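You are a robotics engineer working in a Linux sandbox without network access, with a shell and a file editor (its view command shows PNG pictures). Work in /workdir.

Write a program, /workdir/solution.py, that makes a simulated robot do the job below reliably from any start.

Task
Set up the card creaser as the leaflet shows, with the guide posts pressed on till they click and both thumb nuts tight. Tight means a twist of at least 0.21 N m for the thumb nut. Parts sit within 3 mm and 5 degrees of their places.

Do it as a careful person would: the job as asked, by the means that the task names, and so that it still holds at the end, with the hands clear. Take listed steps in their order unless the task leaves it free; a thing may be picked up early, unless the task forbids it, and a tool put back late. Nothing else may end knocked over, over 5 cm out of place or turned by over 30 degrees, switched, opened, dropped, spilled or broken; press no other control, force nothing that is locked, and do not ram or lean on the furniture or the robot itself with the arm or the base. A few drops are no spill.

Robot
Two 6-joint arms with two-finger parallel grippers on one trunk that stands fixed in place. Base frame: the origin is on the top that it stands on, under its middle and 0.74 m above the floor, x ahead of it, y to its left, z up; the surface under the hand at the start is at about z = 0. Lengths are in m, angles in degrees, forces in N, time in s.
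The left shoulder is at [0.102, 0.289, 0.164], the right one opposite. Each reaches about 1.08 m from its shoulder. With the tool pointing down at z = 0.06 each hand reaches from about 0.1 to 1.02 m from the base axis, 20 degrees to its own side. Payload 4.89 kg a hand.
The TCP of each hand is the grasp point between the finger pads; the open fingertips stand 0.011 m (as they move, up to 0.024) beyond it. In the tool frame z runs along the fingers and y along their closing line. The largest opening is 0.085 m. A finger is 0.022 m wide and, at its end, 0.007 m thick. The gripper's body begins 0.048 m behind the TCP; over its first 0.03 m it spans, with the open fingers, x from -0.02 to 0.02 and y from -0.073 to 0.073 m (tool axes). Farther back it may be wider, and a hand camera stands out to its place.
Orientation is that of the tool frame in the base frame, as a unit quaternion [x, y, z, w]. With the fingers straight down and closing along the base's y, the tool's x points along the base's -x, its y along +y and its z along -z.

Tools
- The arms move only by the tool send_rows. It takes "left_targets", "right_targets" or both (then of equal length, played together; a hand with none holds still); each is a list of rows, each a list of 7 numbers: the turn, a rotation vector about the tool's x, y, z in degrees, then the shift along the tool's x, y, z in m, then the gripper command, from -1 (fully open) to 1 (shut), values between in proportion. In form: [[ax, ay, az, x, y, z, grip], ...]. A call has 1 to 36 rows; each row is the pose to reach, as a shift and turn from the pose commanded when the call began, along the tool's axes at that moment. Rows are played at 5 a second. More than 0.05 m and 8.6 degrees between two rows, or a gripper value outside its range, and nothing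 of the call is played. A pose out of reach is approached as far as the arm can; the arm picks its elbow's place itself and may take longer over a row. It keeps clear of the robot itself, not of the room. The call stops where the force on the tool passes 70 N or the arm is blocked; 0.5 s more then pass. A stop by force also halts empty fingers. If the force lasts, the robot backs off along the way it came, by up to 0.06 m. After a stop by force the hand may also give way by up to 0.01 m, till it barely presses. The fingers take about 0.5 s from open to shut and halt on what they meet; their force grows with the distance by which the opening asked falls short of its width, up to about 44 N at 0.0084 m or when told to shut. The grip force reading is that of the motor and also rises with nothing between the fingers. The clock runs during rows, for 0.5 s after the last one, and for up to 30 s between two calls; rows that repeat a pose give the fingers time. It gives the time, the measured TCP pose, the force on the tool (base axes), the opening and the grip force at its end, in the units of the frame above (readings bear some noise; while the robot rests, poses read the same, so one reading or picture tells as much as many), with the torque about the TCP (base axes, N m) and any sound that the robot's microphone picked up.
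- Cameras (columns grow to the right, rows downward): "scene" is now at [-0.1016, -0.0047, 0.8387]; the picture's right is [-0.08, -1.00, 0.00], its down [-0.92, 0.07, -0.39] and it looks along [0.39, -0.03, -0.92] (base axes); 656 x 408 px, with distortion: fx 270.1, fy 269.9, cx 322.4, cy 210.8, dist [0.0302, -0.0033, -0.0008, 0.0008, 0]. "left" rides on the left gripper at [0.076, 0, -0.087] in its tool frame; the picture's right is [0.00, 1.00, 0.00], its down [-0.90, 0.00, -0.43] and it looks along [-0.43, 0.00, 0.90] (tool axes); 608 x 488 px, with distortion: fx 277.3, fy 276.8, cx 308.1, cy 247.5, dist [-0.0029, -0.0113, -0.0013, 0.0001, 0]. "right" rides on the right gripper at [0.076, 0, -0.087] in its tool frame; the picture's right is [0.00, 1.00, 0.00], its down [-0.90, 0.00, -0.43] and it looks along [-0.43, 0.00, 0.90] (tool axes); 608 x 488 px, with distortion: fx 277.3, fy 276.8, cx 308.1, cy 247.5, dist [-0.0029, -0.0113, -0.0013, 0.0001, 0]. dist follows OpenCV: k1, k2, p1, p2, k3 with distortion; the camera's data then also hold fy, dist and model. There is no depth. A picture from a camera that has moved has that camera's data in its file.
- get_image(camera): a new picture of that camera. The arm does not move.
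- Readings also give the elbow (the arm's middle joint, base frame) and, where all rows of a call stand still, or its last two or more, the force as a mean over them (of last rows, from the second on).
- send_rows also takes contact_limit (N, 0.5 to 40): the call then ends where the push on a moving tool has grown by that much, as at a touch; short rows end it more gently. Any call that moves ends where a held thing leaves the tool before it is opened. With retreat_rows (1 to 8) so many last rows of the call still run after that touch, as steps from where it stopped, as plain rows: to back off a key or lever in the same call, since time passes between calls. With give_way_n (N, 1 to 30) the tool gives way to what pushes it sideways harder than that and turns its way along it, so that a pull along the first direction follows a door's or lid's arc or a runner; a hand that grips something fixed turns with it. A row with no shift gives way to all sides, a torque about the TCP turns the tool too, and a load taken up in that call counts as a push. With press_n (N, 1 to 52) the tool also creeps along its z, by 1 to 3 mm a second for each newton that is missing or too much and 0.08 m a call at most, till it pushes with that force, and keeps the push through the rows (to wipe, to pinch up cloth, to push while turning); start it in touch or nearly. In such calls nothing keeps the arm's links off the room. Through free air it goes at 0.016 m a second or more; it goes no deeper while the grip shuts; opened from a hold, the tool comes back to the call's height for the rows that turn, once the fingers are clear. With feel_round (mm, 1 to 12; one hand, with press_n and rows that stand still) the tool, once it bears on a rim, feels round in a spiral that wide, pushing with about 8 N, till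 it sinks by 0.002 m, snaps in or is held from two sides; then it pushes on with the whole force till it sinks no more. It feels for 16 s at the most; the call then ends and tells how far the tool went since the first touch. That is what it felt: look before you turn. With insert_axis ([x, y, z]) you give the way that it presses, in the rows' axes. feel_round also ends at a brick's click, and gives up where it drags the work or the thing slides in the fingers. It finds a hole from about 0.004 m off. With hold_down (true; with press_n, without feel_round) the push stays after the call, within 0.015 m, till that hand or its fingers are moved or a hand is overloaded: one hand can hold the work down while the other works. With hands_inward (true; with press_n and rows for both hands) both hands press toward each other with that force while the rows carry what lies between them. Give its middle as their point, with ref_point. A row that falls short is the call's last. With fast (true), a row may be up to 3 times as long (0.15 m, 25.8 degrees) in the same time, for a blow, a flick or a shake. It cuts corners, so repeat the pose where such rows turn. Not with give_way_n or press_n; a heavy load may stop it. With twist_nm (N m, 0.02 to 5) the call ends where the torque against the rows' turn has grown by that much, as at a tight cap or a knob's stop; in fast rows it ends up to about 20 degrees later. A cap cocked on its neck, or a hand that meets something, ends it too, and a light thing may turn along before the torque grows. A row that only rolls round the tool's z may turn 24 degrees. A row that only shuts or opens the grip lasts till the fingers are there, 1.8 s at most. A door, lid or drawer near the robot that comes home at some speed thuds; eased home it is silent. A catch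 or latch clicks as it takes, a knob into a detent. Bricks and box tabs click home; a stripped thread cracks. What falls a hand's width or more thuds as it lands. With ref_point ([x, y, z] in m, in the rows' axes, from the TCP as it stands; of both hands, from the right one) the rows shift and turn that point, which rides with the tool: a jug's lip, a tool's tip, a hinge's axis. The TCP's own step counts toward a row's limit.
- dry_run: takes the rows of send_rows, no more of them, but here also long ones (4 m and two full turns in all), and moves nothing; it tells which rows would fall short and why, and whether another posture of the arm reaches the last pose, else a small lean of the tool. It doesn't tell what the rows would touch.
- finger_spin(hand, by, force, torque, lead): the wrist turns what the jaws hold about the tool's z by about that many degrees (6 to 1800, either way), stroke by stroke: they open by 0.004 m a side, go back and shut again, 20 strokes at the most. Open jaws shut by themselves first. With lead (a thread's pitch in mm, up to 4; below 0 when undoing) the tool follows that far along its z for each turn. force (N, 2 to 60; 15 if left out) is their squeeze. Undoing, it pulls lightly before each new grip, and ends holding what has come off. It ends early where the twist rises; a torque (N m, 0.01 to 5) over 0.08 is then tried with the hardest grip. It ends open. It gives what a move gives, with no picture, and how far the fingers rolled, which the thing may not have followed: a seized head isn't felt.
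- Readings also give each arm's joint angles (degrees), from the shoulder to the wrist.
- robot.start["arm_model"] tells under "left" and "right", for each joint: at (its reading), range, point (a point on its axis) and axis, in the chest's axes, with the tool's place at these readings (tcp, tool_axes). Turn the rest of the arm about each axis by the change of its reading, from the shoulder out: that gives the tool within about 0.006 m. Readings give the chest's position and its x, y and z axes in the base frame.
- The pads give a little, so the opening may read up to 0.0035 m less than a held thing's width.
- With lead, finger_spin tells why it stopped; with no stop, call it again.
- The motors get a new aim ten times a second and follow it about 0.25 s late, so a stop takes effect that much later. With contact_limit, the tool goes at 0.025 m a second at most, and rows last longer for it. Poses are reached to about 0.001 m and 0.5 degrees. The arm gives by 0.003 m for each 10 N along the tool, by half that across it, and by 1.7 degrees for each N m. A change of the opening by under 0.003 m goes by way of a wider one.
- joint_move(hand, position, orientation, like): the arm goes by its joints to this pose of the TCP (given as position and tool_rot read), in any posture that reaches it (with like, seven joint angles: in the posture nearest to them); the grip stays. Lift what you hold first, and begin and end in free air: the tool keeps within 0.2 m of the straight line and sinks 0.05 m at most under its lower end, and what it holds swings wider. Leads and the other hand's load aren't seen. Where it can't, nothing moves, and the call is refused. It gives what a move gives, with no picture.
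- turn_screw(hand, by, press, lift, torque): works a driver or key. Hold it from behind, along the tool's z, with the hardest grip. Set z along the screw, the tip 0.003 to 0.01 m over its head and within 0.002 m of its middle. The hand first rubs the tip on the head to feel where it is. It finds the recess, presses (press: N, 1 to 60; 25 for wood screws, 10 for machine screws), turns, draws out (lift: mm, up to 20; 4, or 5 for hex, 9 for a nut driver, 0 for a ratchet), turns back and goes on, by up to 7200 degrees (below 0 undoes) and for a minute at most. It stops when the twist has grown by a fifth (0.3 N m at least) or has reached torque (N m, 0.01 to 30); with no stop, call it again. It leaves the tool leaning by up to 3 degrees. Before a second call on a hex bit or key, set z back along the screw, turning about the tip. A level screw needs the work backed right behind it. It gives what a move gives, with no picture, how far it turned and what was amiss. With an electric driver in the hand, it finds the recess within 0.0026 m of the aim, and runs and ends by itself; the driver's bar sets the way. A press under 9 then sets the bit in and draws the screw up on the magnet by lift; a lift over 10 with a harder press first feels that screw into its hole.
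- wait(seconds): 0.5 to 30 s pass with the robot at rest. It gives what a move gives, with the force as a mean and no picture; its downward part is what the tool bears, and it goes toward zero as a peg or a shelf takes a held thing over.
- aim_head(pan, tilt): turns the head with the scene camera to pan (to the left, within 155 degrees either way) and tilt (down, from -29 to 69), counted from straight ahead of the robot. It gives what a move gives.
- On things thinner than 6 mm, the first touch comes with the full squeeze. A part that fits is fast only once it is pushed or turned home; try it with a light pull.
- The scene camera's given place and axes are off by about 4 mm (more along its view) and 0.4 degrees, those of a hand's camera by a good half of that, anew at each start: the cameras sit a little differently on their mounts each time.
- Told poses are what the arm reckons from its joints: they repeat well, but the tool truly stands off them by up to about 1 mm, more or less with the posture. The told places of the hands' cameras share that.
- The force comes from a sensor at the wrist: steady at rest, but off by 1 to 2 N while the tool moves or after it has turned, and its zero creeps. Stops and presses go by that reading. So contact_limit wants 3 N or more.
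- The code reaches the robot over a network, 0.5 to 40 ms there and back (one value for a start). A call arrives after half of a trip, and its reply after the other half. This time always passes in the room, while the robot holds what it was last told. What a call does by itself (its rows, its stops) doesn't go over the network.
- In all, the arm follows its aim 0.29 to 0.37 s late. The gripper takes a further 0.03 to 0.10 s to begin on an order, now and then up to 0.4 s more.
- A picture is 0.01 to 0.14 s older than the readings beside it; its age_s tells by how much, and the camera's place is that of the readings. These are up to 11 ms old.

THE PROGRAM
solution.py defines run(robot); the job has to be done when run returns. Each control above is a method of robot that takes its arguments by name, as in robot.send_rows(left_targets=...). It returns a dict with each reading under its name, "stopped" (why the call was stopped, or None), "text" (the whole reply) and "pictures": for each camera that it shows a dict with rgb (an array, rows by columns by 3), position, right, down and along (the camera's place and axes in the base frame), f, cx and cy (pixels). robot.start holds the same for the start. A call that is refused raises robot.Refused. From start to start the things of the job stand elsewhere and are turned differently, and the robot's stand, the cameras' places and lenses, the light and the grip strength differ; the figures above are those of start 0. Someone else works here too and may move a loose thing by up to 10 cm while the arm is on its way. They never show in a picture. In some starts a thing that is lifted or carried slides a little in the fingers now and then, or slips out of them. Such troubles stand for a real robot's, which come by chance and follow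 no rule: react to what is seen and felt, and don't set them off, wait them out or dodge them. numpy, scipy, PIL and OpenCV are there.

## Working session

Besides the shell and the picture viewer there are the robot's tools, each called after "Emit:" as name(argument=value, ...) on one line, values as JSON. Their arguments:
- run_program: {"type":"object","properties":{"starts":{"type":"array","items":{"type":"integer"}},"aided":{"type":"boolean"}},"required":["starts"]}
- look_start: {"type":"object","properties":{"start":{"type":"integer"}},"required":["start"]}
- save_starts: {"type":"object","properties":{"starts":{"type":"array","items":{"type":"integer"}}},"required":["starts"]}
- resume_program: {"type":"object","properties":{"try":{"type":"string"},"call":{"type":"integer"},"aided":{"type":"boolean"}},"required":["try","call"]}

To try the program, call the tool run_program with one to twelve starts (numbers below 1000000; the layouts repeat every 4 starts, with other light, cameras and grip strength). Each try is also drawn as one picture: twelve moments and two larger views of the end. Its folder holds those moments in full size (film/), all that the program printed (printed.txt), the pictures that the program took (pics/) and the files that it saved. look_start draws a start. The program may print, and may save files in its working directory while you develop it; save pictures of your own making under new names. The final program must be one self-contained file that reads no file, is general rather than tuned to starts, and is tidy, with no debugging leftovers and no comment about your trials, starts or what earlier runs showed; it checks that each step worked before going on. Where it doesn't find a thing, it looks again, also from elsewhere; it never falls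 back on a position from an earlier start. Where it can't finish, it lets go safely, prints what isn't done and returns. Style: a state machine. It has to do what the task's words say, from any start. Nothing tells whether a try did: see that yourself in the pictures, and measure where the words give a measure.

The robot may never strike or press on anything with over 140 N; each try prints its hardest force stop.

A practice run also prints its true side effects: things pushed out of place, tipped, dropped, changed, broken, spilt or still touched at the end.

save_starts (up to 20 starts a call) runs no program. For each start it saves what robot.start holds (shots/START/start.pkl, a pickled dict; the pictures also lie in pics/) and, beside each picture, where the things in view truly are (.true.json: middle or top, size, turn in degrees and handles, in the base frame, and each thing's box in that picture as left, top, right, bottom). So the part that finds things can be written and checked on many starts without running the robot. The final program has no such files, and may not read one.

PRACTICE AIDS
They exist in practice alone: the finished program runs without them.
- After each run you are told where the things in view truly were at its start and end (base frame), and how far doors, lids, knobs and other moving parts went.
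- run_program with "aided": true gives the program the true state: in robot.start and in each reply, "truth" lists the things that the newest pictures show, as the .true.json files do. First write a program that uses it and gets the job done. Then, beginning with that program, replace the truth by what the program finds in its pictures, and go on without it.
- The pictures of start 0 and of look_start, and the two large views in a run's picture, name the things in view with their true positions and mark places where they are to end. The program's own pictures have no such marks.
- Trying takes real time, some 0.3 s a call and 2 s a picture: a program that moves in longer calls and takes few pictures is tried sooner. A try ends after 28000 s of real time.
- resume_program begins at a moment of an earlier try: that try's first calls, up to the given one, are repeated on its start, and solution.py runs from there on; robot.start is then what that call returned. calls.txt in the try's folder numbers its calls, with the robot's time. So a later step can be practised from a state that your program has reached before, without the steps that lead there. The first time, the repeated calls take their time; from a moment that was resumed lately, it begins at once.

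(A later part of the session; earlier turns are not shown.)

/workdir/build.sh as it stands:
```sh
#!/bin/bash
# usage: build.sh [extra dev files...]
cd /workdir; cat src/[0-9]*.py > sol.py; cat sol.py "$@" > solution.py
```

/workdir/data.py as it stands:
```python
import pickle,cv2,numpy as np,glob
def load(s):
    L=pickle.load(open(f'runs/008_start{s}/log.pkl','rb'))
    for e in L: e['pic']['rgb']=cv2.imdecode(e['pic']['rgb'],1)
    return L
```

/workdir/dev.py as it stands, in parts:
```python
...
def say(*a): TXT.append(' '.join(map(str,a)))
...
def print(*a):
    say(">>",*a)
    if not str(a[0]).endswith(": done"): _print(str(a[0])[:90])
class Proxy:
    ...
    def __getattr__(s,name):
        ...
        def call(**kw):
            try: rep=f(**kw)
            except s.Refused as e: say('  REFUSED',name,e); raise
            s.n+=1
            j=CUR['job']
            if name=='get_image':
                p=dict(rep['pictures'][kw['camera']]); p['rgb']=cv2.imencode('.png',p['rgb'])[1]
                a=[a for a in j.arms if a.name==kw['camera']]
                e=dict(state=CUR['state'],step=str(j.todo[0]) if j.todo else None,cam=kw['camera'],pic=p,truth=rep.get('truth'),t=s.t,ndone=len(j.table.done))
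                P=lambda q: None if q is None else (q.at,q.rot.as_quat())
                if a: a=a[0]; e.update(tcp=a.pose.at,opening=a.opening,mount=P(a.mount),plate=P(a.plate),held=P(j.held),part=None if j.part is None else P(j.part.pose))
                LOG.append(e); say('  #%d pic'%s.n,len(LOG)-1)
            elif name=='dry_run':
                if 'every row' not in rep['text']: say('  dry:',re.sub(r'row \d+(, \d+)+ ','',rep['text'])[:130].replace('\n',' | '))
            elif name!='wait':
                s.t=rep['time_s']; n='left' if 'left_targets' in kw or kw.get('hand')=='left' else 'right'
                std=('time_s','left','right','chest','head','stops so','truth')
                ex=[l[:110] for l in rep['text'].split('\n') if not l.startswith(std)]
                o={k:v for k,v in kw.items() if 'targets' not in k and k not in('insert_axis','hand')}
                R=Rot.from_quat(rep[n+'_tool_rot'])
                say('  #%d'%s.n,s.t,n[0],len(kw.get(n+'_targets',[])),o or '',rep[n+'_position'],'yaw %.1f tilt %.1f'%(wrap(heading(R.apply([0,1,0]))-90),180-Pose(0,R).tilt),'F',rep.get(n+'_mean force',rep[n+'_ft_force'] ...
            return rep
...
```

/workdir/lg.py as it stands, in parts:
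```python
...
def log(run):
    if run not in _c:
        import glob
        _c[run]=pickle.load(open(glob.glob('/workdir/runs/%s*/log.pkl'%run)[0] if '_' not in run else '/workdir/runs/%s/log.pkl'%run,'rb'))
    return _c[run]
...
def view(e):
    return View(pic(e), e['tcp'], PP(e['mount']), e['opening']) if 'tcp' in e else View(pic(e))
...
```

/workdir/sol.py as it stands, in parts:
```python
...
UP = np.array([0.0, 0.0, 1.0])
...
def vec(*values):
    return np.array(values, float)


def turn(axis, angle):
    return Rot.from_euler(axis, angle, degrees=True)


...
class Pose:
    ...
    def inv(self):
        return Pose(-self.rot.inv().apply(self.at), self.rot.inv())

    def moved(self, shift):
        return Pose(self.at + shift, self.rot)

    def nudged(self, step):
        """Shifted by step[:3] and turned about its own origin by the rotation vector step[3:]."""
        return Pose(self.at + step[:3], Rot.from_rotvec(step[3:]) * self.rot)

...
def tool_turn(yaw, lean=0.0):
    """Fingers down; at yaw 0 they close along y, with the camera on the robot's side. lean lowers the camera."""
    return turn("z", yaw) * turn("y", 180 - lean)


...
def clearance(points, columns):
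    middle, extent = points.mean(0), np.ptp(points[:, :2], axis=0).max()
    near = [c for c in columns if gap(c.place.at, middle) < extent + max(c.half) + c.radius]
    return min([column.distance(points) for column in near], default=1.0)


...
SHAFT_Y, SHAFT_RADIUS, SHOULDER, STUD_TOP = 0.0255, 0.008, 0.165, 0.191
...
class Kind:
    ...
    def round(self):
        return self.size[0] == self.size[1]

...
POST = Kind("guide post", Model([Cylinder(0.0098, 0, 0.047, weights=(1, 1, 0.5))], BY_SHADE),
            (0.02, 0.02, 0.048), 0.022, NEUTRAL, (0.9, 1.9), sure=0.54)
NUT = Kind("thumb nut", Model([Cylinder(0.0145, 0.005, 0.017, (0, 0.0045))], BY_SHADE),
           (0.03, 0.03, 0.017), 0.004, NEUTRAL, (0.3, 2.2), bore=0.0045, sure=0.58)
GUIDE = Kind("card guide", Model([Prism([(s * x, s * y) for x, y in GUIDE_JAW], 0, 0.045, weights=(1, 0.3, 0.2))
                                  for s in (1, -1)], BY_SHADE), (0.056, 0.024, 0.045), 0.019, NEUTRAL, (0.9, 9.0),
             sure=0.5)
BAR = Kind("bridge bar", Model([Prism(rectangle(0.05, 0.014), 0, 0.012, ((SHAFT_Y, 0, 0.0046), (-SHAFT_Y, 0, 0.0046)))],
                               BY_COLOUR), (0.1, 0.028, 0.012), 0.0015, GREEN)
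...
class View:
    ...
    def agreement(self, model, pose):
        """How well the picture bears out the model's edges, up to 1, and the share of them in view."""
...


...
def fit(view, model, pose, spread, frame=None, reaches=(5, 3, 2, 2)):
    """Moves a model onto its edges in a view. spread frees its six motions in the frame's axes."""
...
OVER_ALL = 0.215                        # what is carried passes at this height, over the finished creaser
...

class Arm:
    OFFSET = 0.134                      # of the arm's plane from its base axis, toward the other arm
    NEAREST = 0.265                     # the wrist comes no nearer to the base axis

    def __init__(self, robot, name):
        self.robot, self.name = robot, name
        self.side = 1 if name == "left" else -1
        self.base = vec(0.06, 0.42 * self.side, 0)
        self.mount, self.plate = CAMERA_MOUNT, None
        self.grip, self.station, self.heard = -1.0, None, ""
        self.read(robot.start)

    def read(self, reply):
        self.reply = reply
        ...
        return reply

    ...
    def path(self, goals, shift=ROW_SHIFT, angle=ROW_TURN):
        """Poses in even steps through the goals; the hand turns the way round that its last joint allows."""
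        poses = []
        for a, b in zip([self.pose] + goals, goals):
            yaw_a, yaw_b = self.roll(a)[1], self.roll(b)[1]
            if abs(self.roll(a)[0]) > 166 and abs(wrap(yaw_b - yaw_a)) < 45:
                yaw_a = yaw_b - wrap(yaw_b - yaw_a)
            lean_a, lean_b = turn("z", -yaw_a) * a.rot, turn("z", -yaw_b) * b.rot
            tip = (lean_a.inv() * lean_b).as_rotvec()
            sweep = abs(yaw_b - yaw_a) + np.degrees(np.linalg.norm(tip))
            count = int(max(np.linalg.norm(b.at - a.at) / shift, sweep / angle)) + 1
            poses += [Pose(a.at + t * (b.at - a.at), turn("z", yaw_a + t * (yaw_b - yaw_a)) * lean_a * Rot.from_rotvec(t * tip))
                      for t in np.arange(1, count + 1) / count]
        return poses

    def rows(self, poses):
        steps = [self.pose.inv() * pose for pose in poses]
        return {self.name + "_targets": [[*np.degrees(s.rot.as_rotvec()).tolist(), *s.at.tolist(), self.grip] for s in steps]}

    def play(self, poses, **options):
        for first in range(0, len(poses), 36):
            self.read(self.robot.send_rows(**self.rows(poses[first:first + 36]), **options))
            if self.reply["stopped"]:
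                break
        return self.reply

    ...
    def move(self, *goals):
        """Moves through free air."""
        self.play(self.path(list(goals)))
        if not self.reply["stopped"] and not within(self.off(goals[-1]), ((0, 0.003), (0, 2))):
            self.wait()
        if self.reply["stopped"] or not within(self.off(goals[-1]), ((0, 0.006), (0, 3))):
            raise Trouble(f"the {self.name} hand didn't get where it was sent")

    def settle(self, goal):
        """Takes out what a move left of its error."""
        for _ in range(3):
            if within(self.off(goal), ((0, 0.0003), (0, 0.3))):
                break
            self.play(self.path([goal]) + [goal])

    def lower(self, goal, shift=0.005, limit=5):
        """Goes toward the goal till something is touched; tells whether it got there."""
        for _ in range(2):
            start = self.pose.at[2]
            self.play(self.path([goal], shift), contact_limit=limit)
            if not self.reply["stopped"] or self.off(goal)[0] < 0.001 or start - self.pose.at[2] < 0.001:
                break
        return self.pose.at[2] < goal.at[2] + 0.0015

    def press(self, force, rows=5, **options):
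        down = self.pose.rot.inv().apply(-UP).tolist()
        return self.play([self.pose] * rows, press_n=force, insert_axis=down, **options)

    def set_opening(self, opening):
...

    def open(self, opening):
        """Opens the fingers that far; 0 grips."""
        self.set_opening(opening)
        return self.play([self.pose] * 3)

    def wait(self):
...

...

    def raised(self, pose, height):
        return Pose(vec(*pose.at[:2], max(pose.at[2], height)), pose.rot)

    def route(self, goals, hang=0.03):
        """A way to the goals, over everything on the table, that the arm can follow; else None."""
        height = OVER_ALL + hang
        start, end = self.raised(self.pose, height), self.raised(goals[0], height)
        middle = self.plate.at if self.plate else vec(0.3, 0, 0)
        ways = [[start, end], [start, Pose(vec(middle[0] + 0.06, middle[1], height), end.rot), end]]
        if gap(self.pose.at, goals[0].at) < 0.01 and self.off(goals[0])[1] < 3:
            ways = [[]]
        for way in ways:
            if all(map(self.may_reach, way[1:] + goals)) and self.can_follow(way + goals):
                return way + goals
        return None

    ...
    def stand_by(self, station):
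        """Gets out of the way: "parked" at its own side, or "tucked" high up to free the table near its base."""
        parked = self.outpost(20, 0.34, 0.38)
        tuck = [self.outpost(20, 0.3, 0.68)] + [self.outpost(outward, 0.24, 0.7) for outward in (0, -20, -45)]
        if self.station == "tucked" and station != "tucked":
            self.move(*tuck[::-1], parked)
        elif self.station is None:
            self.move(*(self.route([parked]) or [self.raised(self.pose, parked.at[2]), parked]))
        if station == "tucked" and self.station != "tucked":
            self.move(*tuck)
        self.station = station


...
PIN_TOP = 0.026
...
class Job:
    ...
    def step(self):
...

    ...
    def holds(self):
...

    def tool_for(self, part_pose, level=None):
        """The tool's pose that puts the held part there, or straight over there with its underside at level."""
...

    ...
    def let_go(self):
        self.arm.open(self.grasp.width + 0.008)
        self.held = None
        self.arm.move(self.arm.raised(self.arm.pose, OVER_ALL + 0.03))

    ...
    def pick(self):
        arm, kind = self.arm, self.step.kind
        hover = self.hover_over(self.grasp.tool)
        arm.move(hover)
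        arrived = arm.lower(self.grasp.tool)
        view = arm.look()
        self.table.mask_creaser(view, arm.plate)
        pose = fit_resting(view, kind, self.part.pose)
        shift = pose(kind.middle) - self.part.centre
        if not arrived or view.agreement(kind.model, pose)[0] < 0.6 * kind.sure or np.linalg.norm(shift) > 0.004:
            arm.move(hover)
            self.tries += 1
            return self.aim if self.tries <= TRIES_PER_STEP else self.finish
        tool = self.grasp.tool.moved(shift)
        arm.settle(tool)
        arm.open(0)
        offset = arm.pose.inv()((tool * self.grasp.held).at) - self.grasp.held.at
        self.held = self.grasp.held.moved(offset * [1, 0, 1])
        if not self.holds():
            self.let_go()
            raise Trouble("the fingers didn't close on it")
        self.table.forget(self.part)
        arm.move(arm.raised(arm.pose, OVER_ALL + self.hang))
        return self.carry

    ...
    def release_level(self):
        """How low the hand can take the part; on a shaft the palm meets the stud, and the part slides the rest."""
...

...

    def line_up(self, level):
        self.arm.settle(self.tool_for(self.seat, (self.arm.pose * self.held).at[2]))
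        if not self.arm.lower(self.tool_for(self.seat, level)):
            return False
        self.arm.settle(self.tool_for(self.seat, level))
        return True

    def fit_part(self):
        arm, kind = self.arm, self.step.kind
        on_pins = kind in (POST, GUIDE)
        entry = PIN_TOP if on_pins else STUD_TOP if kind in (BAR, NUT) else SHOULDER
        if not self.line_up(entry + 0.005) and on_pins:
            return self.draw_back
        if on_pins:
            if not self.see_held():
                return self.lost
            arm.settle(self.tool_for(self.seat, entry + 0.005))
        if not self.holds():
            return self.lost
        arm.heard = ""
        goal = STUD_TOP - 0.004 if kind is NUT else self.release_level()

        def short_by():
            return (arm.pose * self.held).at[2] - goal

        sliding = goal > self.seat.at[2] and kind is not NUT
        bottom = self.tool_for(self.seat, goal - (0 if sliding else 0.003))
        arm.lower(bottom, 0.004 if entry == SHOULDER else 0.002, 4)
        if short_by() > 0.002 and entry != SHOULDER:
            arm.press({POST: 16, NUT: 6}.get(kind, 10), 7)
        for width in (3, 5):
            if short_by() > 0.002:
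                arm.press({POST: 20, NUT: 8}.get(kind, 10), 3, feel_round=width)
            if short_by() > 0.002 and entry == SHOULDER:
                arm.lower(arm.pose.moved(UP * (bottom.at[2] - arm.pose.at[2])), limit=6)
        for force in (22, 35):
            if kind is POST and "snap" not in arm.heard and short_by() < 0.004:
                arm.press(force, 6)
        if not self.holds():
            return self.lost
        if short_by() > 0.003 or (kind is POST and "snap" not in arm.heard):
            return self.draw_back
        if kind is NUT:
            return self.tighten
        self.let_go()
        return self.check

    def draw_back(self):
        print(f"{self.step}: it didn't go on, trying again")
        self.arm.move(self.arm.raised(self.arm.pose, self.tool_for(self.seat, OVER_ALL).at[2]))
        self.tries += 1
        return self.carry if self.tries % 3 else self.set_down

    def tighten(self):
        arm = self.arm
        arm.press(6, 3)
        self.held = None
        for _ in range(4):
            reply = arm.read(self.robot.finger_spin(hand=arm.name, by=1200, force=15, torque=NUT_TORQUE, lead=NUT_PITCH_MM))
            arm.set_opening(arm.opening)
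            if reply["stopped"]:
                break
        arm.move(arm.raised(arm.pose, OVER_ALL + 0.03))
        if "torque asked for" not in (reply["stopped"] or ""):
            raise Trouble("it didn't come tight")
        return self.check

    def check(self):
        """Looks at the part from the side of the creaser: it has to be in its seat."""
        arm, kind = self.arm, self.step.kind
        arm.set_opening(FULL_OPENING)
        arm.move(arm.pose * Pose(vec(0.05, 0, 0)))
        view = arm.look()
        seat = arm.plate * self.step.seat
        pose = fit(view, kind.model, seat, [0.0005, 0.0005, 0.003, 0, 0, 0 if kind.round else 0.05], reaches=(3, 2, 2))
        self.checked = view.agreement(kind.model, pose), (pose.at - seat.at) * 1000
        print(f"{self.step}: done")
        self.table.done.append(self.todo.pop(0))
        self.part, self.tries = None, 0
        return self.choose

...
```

View /workdir/v/a.png

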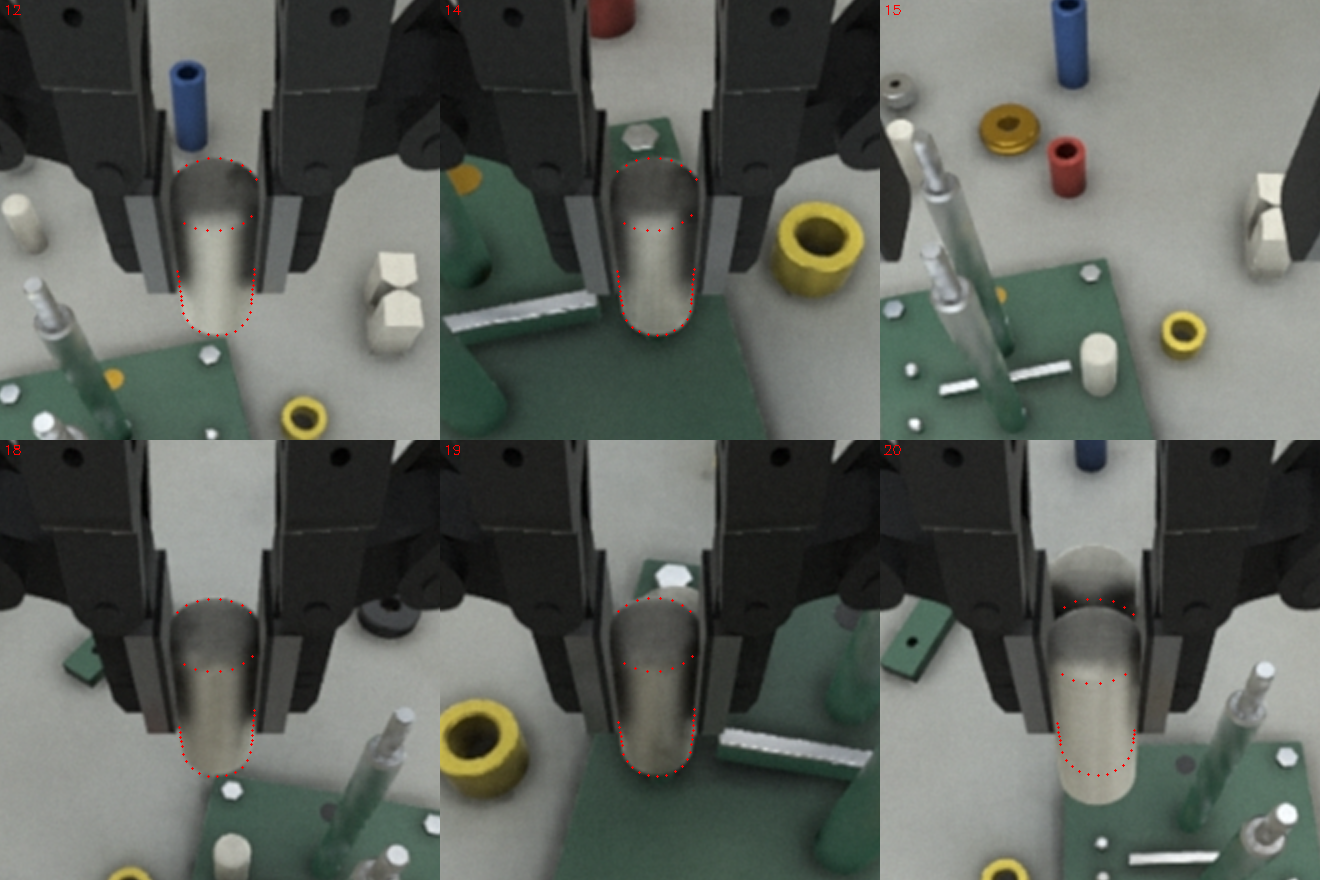

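```bash
cd /workdir && cat > /tmp/exp.py <<'EOF'

def run(robot):
    a=Arm(robot,'right'); out=[]
    aim=[a.pose]
    def go(goal,n=1,hold=0,tag='',**kw):
        a.pose=aim[0]
        P=a.path([goal],*( [kw.pop('shift')] if 'shift' in kw else []))+[goal]*hold
        r=a.read(robot.send_rows(**a.rows(P),**kw)); aim[0]=goal
        def err(): return np.round(np.r_[(a.pose.at-goal.at)*1000,np.degrees((a.pose.rot*goal.rot.inv()).as_rotvec())],2)
        e1=err(); a.wait(); e2=err(); a.read(robot.wait(seconds=1.5)); e3=err()
        out.append('%s %s | %s | %s %s'%(tag,e1,e2,e3,a.reply['right_joint angles']))
        return r
    np.set_printoptions(suppress=True,linewidth=200)
    g=Pose(vec(0.33,-0.05,0.25),tool_turn(80))
    go(g,tag='far')
    for i in range(3): go(g,tag='same')
    for d in ([0.0005,0,0],[0.0005,0,0],[0.0005,0,0],[-0.0005,0,0],[-0.0005,0,0],[0,0.0005,0],[0,0.0005,0],[0,-0.001,0]):
        g=g.moved(vec(*d)); go(g,tag=str(d))
    for i in range(4):
        go(g.moved(UP*0.03),tag='up'); go(g,tag='down')
    for i in range(3):
        go(g.moved(UP*0.03),tag='up'); go(g,tag='slow',shift=0.005,contact_limit=5)
    for i in range(2):
        go(g.moved(UP*0.03),tag='up'); go(g,tag='hold4',hold=4)
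    g=Pose(vec(0.40,-0.35,0.25),tool_turn(0)); go(g,tag='x')
    g=Pose(vec(0.40,-0.35,0.03),tool_turn(0)); go(g,tag='x')
    a.pose=g
    r=robot.send_rows(**a.rows(a.path([g.moved(-UP*0.03)],0.002)),contact_limit=5); out.append(r['text'])
    open('log.txt','w').write('\n'.join(out))
EOF
./build.sh /tmp/exp.py; python3 -c "
from lg import *
L=log('012_start20'); print(L[12]['truth'])" | cut -c1-900
```

```text
[{'name': 'red spacer', 'centre': [0.313, 0.21, 0.019], 'size': [0.028, 0.028, 0.037], 'yaw': -97.0, 'tilt': 0, 'foot_top_z': [0.0, 0.037]}, {'name': 'ridged wheel', 'centre': [0.114, 0.239, 0.007], 'size': [0.05, 0.05, 0.014], 'yaw': -68.0, 'tilt': 0, 'foot_top_z': [0.0, 0.014]}, {'name': 'blue spacer', 'centre': [0.338, 0.328, 0.034], 'size': [0.028, 0.028, 0.068], 'yaw': -90.0, 'tilt': 0, 'foot_top_z': [0.0, 0.068]}, {'name': 'ridged wheel', 'centre': [0.276, 0.272, 0.007], 'size': [0.05, 0.05, 0.014], 'yaw': -84.0, 'tilt': 0, 'foot_top_z': [0.0, 0.014]}, {'name': 'yellow spacer', 'centre': [0.361, 0.061, 0.009], 'size': [0.028, 0.028, 0.018], 'yaw': -104.0, 'tilt': 0, 'foot_top_z': [0.0, 0.018]}, {'name': 'red spacer', 'centre': [0.084, -0.046, 0.019], 'size': [0.028, 0.028, 0.037], 'yaw': -122.0, 'tilt': 0, 'foot_top_z': [0.0, 0.037]}, {'name': 'grooved wheel', 'centre': [0.068, -0.
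```

Emit:
run_program(starts=[20], aided=true)

```text
start 20: the program ran to its end; ended at 135 s after 97 calls; force stops 0; side effects: none; picture: runs/013_start20/film.png
truly, at the start (base frame, m): red spacer middle [0.313, 0.21, 0.019], turned -97.0 degrees; ridged wheel middle [0.114, 0.239, 0.007], turned -68.0 degrees; blue spacer middle [0.338, 0.328, 0.034], turned -90.0 degrees; ridged wheel middle [0.276, 0.272, 0.007], turned -84.0 degrees; yellow spacer middle [0.361, 0.061, 0.009], turned -104.0 degrees; red spacer middle [0.084, -0.046, 0.019], turned -122.0 degrees; grooved wheel middle [0.068, -0.119, 0.007], turned -103.0 degrees; blue spacer middle [0.301, -0.308, 0.034], turned -114.0 degrees; grooved wheel middle [0.216, -0.203, 0.007], turned -121.0 degrees; yellow spacer middle [0.295, -0.111, 0.009], turned -122.0 degrees; card guide middle [0.44, 0.124, 0.023], turned -105.0 degrees; bridge bar middle [0.424, -0.14, 0.006], turned -115.0 degrees; guide post middle [0.199, 0.246, 0.024], turned -89.0 degrees; guide post middle [0.343, -0.232, 0.024], turned -93.0 degrees; thumb nut middle [0.12, -0.213, 0.009], turned -70.0 degrees; leaflet middle [0.646, -0.035, 0.133], turned -93.0 degrees
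truly, at the end (base frame, m): red spacer middle [0.313, 0.21, 0.019], turned -97.0 degrees; ridged wheel middle [0.114, 0.239, 0.007], turned -68.0 degrees; blue spacer middle [0.338, 0.328, 0.034], turned -90.0 degrees; ridged wheel middle [0.276, 0.272, 0.007], turned -84.0 degrees; yellow spacer middle [0.361, 0.061, 0.009], turned -104.0 degrees; red spacer middle [0.084, -0.046, 0.019], turned -122.0 degrees; grooved wheel middle [0.068, -0.119, 0.007], turned -103.0 degrees; blue spacer middle [0.301, -0.308, 0.034], turned -114.0 degrees; grooved wheel middle [0.216, -0.203, 0.007], turned -121.0 degrees; yellow spacer middle [0.295, -0.111, 0.009], turned -122.0 degrees; card guide middle [0.44, 0.124, 0.023], turned -105.0 degrees; bridge bar middle [0.424, -0.14, 0.006], turned -115.0 degrees; guide post middle [0.199, 0.246, 0.024], turned -89.0 degrees; guide post middle [0.343, -0.232, 0.024], turned -93.0 degrees; thumb nut middle [0.12, -0.213, 0.009], turned -70.0 degrees; leaflet middle [0.646, -0.035, 0.133], turned -93.0 degrees
```

```bash
cd /workdir && cat runs/013_start20/log.txt | cut -c1-330 | sed 's/  */ /g'
```

```text
far [ 0.2 0.4 0.2 0.32 -0.03 0.02] | [ 0.4 0.4 0.4 0.32 -0.03 -0.14] | [ 0.4 0.4 0.4 0.32 -0.03 -0.14] [36.7, -5.8, 0.0, 109.8, 104.1, 89.7, -43.1]
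same [ 0.4 0.4 0.4 0.32 -0.03 -0.14] | [ 0.4 0.4 0.4 0.32 -0.03 -0.14] | [ 0.4 0.4 0.4 0.32 -0.03 -0.14] [36.7, -5.8, 0.0, 109.8, 104.1, 89.7, -43.1]
same [ 0.4 0.4 0.4 0.32 -0.03 -0.14] | [ 0.4 0.4 0.4 0.32 -0.03 -0.14] | [ 0.4 0.4 0.4 0.32 -0.03 -0.14] [36.7, -5.8, 0.0, 109.8, 104.1, 89.7, -43.1]
same [ 0.4 0.4 0.4 0.32 -0.03 -0.14] | [ 0.4 0.4 0.4 0.32 -0.03 -0.14] | [ 0.4 0.4 0.4 0.32 -0.03 -0.14] [36.7, -5.8, 0.0, 109.8, 104.1, 89.7, -43.1]
[0.0005, 0, 0] [-0.1 0.4 0.4 0.32 -0.03 -0.14] | [-0.1 0.4 0.4 0.32 -0.03 -0.14] | [-0.1 0.4 0.4 0.32 -0.03 -0.14] [36.7, -5.8, 0.0, 109.8, 104.1, 89.7, -43.1]
[0.0005, 0, 0] [ 0.6 0.5 0.4 0.32 -0.03 -0.14] | [ 0.6 0.5 0.5 0.32 -0.03 -0.14] | [ 0.6 0.5 0.4 0.32 -0.03 -0.14] [36.7, -5.7, 0.0, 109.7, 104.2, 89.7, -43.2]
[0.0005, 0, 0] [ 0.1 0.5 0.4 0.32 -0.03 -0.14] | [ 0.1 0.5 0.4 0.32 -0.03 -0.14] | [ 0.1 0.5 0.4 0.32 -0.03 -0.14] [36.7, -5.7, 0.0, 109.7, 104.2, 89.7, -43.2]
[-0.0005, 0, 0] [ 0.6 0.5 0.4 0.32 -0.03 -0.14] | [ 0.6 0.5 0.4 0.32 -0.03 -0.14] | [ 0.6 0.5 0.4 0.32 -0.03 -0.14] [36.7, -5.7, 0.0, 109.7, 104.2, 89.7, -43.2]
[-0.0005, 0, 0] [ 0.1 0.4 0.4 0.32 -0.03 -0.14] | [ 0.1 0.4 0.4 0.32 -0.03 -0.14] | [ 0.1 0.4 0.4 0.32 -0.03 -0.14] [36.7, -5.8, 0.0, 109.8, 104.2, 89.7, -43.1]
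[0, 0.0005, 0] [ 0.1 -0.1 0.4 0.32 -0.03 -0.14] | [ 0.1 -0.1 0.4 0.32 -0.03 -0.14] | [ 0.1 -0.1 0.4 0.32 -0.03 -0.14] [36.7, -5.8, 0.0, 109.8, 104.2, 89.7, -43.1]
[0, 0.0005, 0] [-0.1 0.3 0.3 0.32 -0.03 -0.14] | [-0.2 0.3 0.4 0.32 -0.03 -0.14] | [-0.2 0.3 0.4 0.32 -0.03 -0.14] [36.8, -5.7, 0.0, 109.7, 104.2, 89.7, -43.0]
[0, -0.001, 0] [-0.1 0.4 0.4 0.32 -0.03 -0.14] | [-0.1 0.4 0.3 0.32 -0.03 -0.14] | [-0.1 0.4 0.3 0.32 -0.03 -0.14] [36.7, -5.8, 0.0, 109.8, 104.2, 89.7, -43.1]
up [-0.2 0.3 0.5 0.32 -0.03 -0.14] | [-0.1 0.4 0.3 0.32 -0.03 -0.14] | [-0.1 0.4 0.3 0.32 -0.03 -0.14] [36.7, -6.7, 0.0, 106.1, 99.6, 89.7, -43.1]
down [-0.2 0.3 0.3 0.25 0.06 -0.14] | [-0.3 0.3 0.6 0.32 -0.03 -0.14] | [-0.3 0.3 0.6 0.32 -0.03 -0.14] [36.7, -5.8, 0.0, 109.7, 104.1, 89.7, -43.1]
up [-0.2 0.3 -0.1 0.32 -0.03 -0.14] | [-0.2 0.3 -0.3 0.32 -0.03 -0.14] | [-0.2 0.3 -0.3 0.32 -0.03 -0.14] [36.7, -6.6, 0.0, 106.1, 99.7, 89.7, -43.1]
down [-0.1 0.5 0.2 0.25 0.06 -0.14] | [-0.1 0.5 0.4 0.32 -0.03 -0.14] | [-0.1 0.5 0.4 0.32 -0.03 -0.14] [36.7, -5.8, 0.0, 109.8, 104.2, 89.7, -43.1]
up [-0.5 0. 0.4 0.32 -0.03 -0.14] | [-0.4 0.1 0.2 0.32 -0.03 -0.14] | [-0.4 0.1 0.2 0.32 -0.03 -0.14] [36.7, -6.7, 0.0, 106.1, 99.6, 89.7, -43.1]
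down [ 0. 0.4 0.2 0.25 0.06 -0.14] | [ 0. 0.4 0.5 0.32 -0.03 -0.14] | [ 0. 0.4 0.5 0.32 -0.03 -0.14] [36.7, -5.8, 0.0, 109.7, 104.2, 89.7, -43.1]
up [ 0.1 0.3 0.3 0.32 -0.03 -0.14] | [ 0.1 0.5 0.1 0.32 -0.03 -0.14] | [ 0.1 0.5 0.1 0.32 -0.03 -0.14] [36.7, -6.6, 0.0, 106.1, 99.6, 89.7, -43.1]
down [ 0. 0.3 -0.3 0.25 0.06 -0.14] | [ 0. 0.3 0. 0.32 -0.03 -0.14] | [ 0. 0.3 -0.1 0.32 -0.03 -0.14] [36.7, -5.8, 0.0, 109.8, 104.2, 89.7, -43.1]
up [-0.1 0.4 0.2 0.32 -0.03 -0.14] | [ 0. 0.4 0. 0.32 -0.03 -0.14] | [ 0. 0.4 0. 0.32 -0.03 -0.14] [36.7, -6.6, 0.0, 106.1, 99.6, 89.7, -43.1]
slow [ 0.2 0.6 0.5 0.32 -0.03 -0.14] | [ 0.1 0.6 0.7 0.32 -0.03 -0.14] | [ 0.2 0.6 0.7 0.32 -0.03 -0.14] [36.7, -5.8, 0.0, 109.8, 104.2, 89.7, -43.1]
up [-0.1 0.5 0. 0.32 -0.03 -0.14] | [ 0. 0.6 0.3 0.32 -0.03 -0.14] | [-0.1 0.5 0.3 0.32 -0.03 -0.14] [36.7, -6.6, 0.0, 106.1, 99.6, 89.7, -43.1]
slow [ 0.2 0.5 -0.1 0.32 -0.03 -0.14] | [ 0.2 0.5 0. 0.32 -0.03 -0.14] | [ 0.2 0.5 0. 0.32 -0.03 -0.14] [36.7, -5.8, 0.0, 109.8, 104.2, 89.7, -43.1]
up [-0.3 0.3 0.4 0.32 -0.03 -0.14] | [-0.2 0.3 0.2 0.32 -0.03 -0.14] | [-0.2 0.3 0.2 0.32 -0.03 -0.14] [36.7, -6.6, 0.0, 106.1, 99.6, 89.7, -43.1]
slow [ 0. 0.3 0.3 0.32 -0.03 -0.14] | [ 0. 0.3 0.4 0.32 -0.03 -0.14] | [ 0. 0.3 0.4 0.32 -0.03 -0.14] [36.7, -5.8, 0.0, 109.7, 104.1, 89.7, -43.1]
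up [-0.2 0.3 -0.3 0.32 -0.03 -0.14] | [-0.1 0.4 0. 0.32 -0.03 -0.14] | [-0.1 0.4 0. 0.32 -0.03 -0.14] [36.7, -6.6, 0.0, 106.1, 99.6, 89.7, -43.1]
hold4 [-0.3 0. 0.2 0.32 -0.03 -0.14] | [-0.3 0. 0.2 0.32 -0.03 -0.14] | [-0.3 0. 0.2 0.32 -0.03 -0.14] [36.7, -5.8, 0.0, 109.8, 104.2, 89.7, -43.2]
up [ 0. 0.1 0.5 0.32 -0.03 -0.14] | [ 0.1 0.2 0.3 0.32 -0.03 -0.14] | [ 0.1 0.2 0.3 0.32 -0.03 -0.14] [36.7, -6.7, 0.0, 106.1, 99.6, 89.7, -43.2]
hold4 [-0.1 0.3 0.1 0.32 -0.03 -0.14] | [-0.1 0.3 0.1 0.32 -0.03 -0.14] | [-0.1 0.4 0.1 0.32 -0.03 -0.14] [36.7, -5.8, 0.0, 109.8, 104.2, 89.7, -43.2]
x [ 0. 0.1 -0.2 0. -0.11 -0.11] | [-0.1 0.6 -0.2 -0.11 -0.11 -0. ] | [-0.1 0.6 -0.2 -0.11 -0.11 -0. ] [-10.9, -23.1, 0.0, 122.4, 99.5, 90.1, -10.9]
x [ 0.4 0.2 -0.1 0. 0.11 0. ] | [0. 0.2 0. 0. 0. 0. ] | [-0.1 0.3 -0.1 0. 0. 0. ] [-11.1, -1.4, 0.0, 145.4, 144.0, 90.0, -11.1]
time_s: 135.0
left_position: [0.5436, 0.3421, 0.3349]
left_tool_rot: [0.0, 1.0, 0.0, 0.0]
left_ft_force: [0.5, -0.4, -0.2]
left_ft_torque: [0.07, 0.08, 0.02]
left_grip_width: 0.0851
left_grip_force: 0.1
left_joint angles: [-6.7, -2.8, 0.0, 94.5, 91.7, 90.0, -6.8]
left_elbow: [0.04, 0.411, 0.5889]
right_position: [0.4009, -0.3498, 0.0107]
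right_tool_rot: [0.0, 1.0, 0.0, 0.0]
right_ft_force: [0.6, 0.1, 0.4]
right_ft_torque: [0.0, 0.05, -0.02]
right_grip_width: 0.0851
right_grip_force: 0.1
right_joint angles: [-11.0, 2.6, 0.0, 146.4, 149.0, 90.0, -11.0]
right_elbow: [0.08, -0.4168, 0.589]
right joints allow a turn about the tool's z of: [180.0, -160.0]
chest position: [-0.0, -0.0, 0.1641]
chest axes: [[1.0, 0.0, 0.0], [0.0, 1.0, 0.0], [0.0, 0.0, 1.0]]
head pan, tilt: [3.4, 67.0]
stopped in row 13 (right hand): the force on the tool changed by as much as was asked; the commanded pose now lies on the row's line, as far along as the tool got
```

```bash
cd /workdir && sed -n '/== set_down/,$p' runs/012_start20/log.txt | cut -c1-200; cat fake.py | head -60
```

```text
== set_down guide post on the amber side 2
>> guide post on the amber side: there is no free spot to put it down
== finish guide post on the amber side 3
>> not done: guide post on the amber side, card guide, red spacer on the amber side
  #136 208.0 r 14  [0.4264, -0.411, 0.3788] yaw -19.9 tilt 0.3 F [-1.6, 2.2, 2.2] Tz -0.06 w 0.0196 
  #137 212.4 l 19  [0.425, 0.4105, 0.3795] yaw 20.0 tilt 0.3 F [0.8, -1.1, 0.9] Tz 0.01 w 0.0851 
# offline smoke test with stored pictures
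from data import *
import solution as S, numpy as np, pickle, time
from solution import *
L=load(4); st=pickle.load(open('shots/4/start.pkl','rb')); C=pickle.load(open('cal.pkl','rb'))
class R: start=st; Refused=ValueError
j=Job(R())
for a in j.arms: a.plate,a.mount=C[4,a.name]
for e in L[:4]+L[7:11]:
    a=j.arms[e['cam']=='left']; t=time.time()
    r=j.table.note(View(e['pic'],np.array(e['rep'][a.name+'_position']),a.mount,.0852),a.plate,WORK_AREA,KINDS); S._print([(p.kind.name[:6],round(p.score,2)) for p in r])
for p in j.table.loose: S._print(p.kind.name,p.centre,round(p.score,2),round(p.range,2))
while j.todo:
    j.tries=0; j.choose(); t=time.time()
    a=min(j.arms,key=lambda a:gap(a.base,j.part.centre)); G=j.rank_grasps(a,j.part,(0,))
    if not G: a=j.other(a); G=j.rank_grasps(a,j.part,(0,))
    j.arm=a; j.grasp=G[0]; j.held=G[0].held; seats=j.seats(); j.seat=seats[0]
    S._print(j.step,a.name,j.part.centre,len(G),round(a.roll(G[0].tool)[1]),G[0].tool.at,[round(s.yaw,1) for s in seats[:4]],round(j.release_level(),4),j.sits_well(),round(j.hang,3),round(time.time()-t,1))
    j.table.forget(j.part); j.table.done.append(j.todo.pop(0))
```

```bash
cd /workdir && python3 - <<'EOF'
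def sub(p,*pairs):
    s=open(p).read()
    for a,b in pairs:
        assert s.count(a)==1,(p,a,s.count(a))
        s=s.replace(a,b)
    open(p,'w').write(s)
open('ed.py','w').write('''def sub(p,*pairs):
    s=open('/workdir/'+p).read()
    for a,b in pairs:
        assert s.count(a)==1,(p,a,s.count(a))
        s=s.replace(a,b)
    open('/workdir/'+p,'w').write(s)
def between(p,a,b,new):
    s=open('/workdir/'+p).read()
    assert s.count(a)==1,(a,s.count(a))
    i=s.index(a); j=s.index(b,i+1) if b else len(s)
    open('/workdir/'+p,'w').write(s[:i]+new+s[j:])
''')
from ed import *
sub('src/20_things.py',("< extent + max(c.half) + c.radius]","< extent + max(c.half) + c.radius + 0.1]"))
sub('src/50_arm.py',
("        self.read(robot.start)\n","        self.read(robot.start)\n        self.commanded = self.pose\n"),
("zip([self.pose] + goals, goals)","zip([self.commanded] + goals, goals)"),
("steps = [self.pose.inv() * pose for pose in poses]","steps = [self.commanded.inv() * pose for pose in poses]"),
('''            self.read(self.robot.send_rows(**self.rows(poses[first:first + 36]), **options))
''','''            chunk = poses[first:first + 36]
            self.read(self.robot.send_rows(**self.rows(chunk), **options))
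            self.track(chunk[-1])
'''),
('''    def play(self''','''    def track(self, goal):
        """Keeps up with the commanded pose, which rows count from; small misses are the joints' play."""
        miss = np.r_[self.pose.at - goal.at, (self.pose.rot * goal.rot.inv()).as_rotvec()]
        self.commanded = goal.nudged(miss * np.where(np.abs(miss) > np.repeat([0.001, 0.012], 3), 1.0, 0.25))

    def play(self'''),
("self.play([self.pose] * rows, press_n","self.play([self.commanded] * rows, press_n"),
("return self.play([self.pose] * 3)","return self.play([self.commanded] * 3)"),
('''            self.wait()
        if self.reply["stopped"] or''','''            self.wait()
            self.track(goals[-1])
        if self.reply["stopped"] or'''),
('''    def raised(self, pose, height):
        return Pose(vec(*pose.at[:2], max(pose.at[2], height)), pose.rot)
''','''    def rise(self, height):
        self.move(raised(self.commanded, height))
'''),
("start, end = self.raised(self.pose, height), self.raised(goals[0], height)","start, end = raised(self.commanded, height), raised(goals[0], height)"),
("[self.raised(self.pose, parked.at[2]), parked]","[raised(self.commanded, parked.at[2]), parked]"),
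('''class Arm:''','''def raised(pose, height):
    return Pose(vec(*pose.at[:2], max(pose.at[2], height)), pose.rot)


class Arm:'''))
between('src/50_arm.py','    def settle(','    def lower(','')
s=open('src/70_job.py').read()
s=s.replace("self.arm.move(self.arm.raised(self.arm.pose, OVER_ALL + 0.03))","self.arm.rise(OVER_ALL + 0.03)").replace("arm.move(arm.raised(arm.pose, OVER_ALL + 0.03))","arm.rise(OVER_ALL + 0.03)").replace("arm.move(arm.raised(arm.pose, OVER_ALL + self.hang))","arm.rise(OVER_ALL + self.hang)")
s=s.replace("self.arm.move(self.arm.raised(self.arm.pose, self.tool_for(self.seat, OVER_ALL).at[2]))","self.arm.rise(self.tool_for(self.seat, OVER_ALL).at[2])")
s=s.replace("        arm.settle(tool)\n","        if np.linalg.norm(shift) > 0.0006:\n            arm.lower(tool)\n")
s=s.replace('''            arm.set_opening(arm.opening)
''','''            arm.commanded = arm.pose
            arm.set_opening(arm.opening)
''')
open('src/70_job.py','w').write(s)
between('src/70_job.py','    def line_up(','    def draw_back(','''    def fit_part(self):
        """Lowers the part onto its pins, shaft or stud, and feels for the way in where it catches."""
        arm, kind = self.arm, self.step.kind
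        entry = PIN_TOP if kind in (POST, GUIDE) else STUD_TOP if kind in (BAR, NUT) else SHOULDER
        goal = STUD_TOP - 0.004 if kind is NUT else self.release_level()
        sliding = goal > self.seat.at[2] and kind is not NUT
        bottom = self.tool_for(self.seat, goal - (0 if sliding else 0.003))

        def short_by():
            return (arm.pose * self.held).at[2] - goal

        def home():
            return "snap" in arm.heard if kind is POST else short_by() < 0.002

        arm.heard = ""
        arm.move(self.tool_for(self.seat, OVER_ALL))
        if arm.lower(self.tool_for(self.seat, entry + 0.006)):
            arm.lower(bottom, 0.004 if entry == SHOULDER else 0.002, 4)
        if not self.holds():
            return self.lost
        if not home() and entry != SHOULDER:
            arm.press({POST: 16, NUT: 6}.get(kind, 10), 7)
        for width in (3,) if entry == PIN_TOP else (3, 5):
            if not home() and short_by() > 0.002:
                arm.press({POST: 20, NUT: 8}.get(kind, 10), 3, feel_round=width)
            if not home() and entry == SHOULDER:
                arm.lower(arm.commanded.moved(UP * (bottom.at[2] - arm.commanded.at[2])), limit=6)
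        for force in (22, 35):
            if not home() and kind is POST and short_by() < 0.004:
                arm.press(force, 6)
        if not self.holds():
            return self.lost
        if not home():
            return self.draw_back
        if kind is NUT:
            return self.tighten
        self.let_go()
        return self.check

''')
sub('src/70_job.py',("arm.move(arm.pose * Pose(vec(0.05, 0, 0)))","arm.move(arm.commanded * Pose(vec(0.05, 0, 0)))"))
sub('dev.py',
("            j=CUR['job']\n","""            j=CUR['job']
            if rep.get('truth'): CUR['truth']=rep['truth']
            if j.held is not None and j.todo and rep.get('truth') and j.arm.name+'_position' in rep:
                T=Pose(np.array(rep[j.arm.name+'_position']),Rot.from_quat(rep[j.arm.name+'_tool_rot'])); k=j.step.kind
                c=[t for t in rep['truth'] if t['name']==k.name]
                if c:
                    t=min(c,key=lambda t:np.linalg.norm(t['centre']-T.at)); d=(T.inv()(np.array(t['centre']))-j.grasp.held(k.middle))*1000
                    CUR['dev']=d,t['tilt']
                    if np.abs(d).max()>1.6 or t['tilt']>2: say('      true slide',np.round(d,1),t['tilt'])
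"""),
("""    return r
_fr=""","""    if CUR.get('truth'):
        d,tilt=CUR.get('dev',(np.zeros(3),0)); j=CUR['job']; true=j.grasp.held.moved(d/1000*[1,0,1])
        if np.linalg.norm(true(kind.middle)-expected(kind.middle))<0.0018 and tilt<3: return expected
        c=[]
        for sw in {tilt,-tilt}:
            m=true(kind.middle); p=Pose(np.zeros(3),turn('y',sw)*true.rot); p=p.moved(m-p(kind.middle))
            p=fit(view,kind.model,view.tool*p,[0.0005,0.0002,0.0005,0,0.005,0],view.tool.rot); c.append((view.agreement(kind.model,p)[0],view.tool.inv()*p))
        r=max(c,key=lambda x:x[0])[1]; say('  HELD by truth',(r.at-expected.at)*1000,180-r.tilt)
    return r
_fr="""))
EOF
grep -n "settle\|arm.raised\|self.raised" src/*.py; ./build.sh dev.py; python3 -m pyflakes sol.py; python3 -c "import solution"
```

```text
python3.13: No module named pyflakes
```

Emit:
run_program(starts=[20], aided=true)

```text
start 20: the program ran to its end; ended at 1068 s after 529 calls; force stops 0; side effects: none; picture: runs/014_start20/film.png
truly, at the start (base frame, m): red spacer middle [0.313, 0.21, 0.019], turned -97.0 degrees; ridged wheel middle [0.114, 0.239, 0.007], turned -68.0 degrees; blue spacer middle [0.338, 0.328, 0.034], turned -90.0 degrees; ridged wheel middle [0.276, 0.272, 0.007], turned -84.0 degrees; yellow spacer middle [0.361, 0.061, 0.009], turned -104.0 degrees; red spacer middle [0.084, -0.046, 0.019], turned -122.0 degrees; grooved wheel middle [0.068, -0.119, 0.007], turned -103.0 degrees; blue spacer middle [0.301, -0.308, 0.034], turned -114.0 degrees; grooved wheel middle [0.216, -0.203, 0.007], turned -121.0 degrees; yellow spacer middle [0.295, -0.111, 0.009], turned -122.0 degrees; card guide middle [0.44, 0.124, 0.023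], turned -105.0 degrees; bridge bar middle [0.424, -0.14, 0.006], turned -115.0 degrees; guide post middle [0.199, 0.246, 0.024], turned -89.0 degrees; guide post middle [0.343, -0.232, 0.024], turned -93.0 degrees; thumb nut middle [0.12, -0.213, 0.009], turned -70.0 degrees; leaflet middle [0.646, -0.035, 0.133], turned -93.0 degrees
truly, at the end (base frame, m): ridged wheel middle [0.245, 0.075, 0.14], turned -158.0 degrees; blue spacer middle [0.245, 0.075, 0.099], turned -90.0 degrees; ridged wheel middle [0.245, 0.075, 0.058], turned -180.0 degrees; yellow spacer middle [0.245, 0.075, 0.156], turned -29.0 degrees; grooved wheel middle [0.245, 0.025, 0.14], turned -102.0 degrees; blue spacer middle [0.245, 0.024, 0.099], turned -83.0 degrees; grooved wheel middle [0.245, 0.024, 0.058], turned -129.0 degrees; yellow spacer middle [0.245, 0.024, 0.156], turned -122.0 degrees; card guide middle [0.189, 0.05, 0.037], turned -90.0 degrees; bridge bar middle [0.245, 0.049, 0.172], turned -90.0 degrees; guide post middle [0.301, 0.06, 0.038], turned -124.0 degrees; thumb nut middle [0.245, 0.075, 0.186], turned 170.0 degrees; guide post middle [0.301, 0.039, 0.038], turned -103.0 degrees; thumb nut middle [0.245, 0.025, 0.186], turned -46.0 degrees
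the card creaser is set up
```

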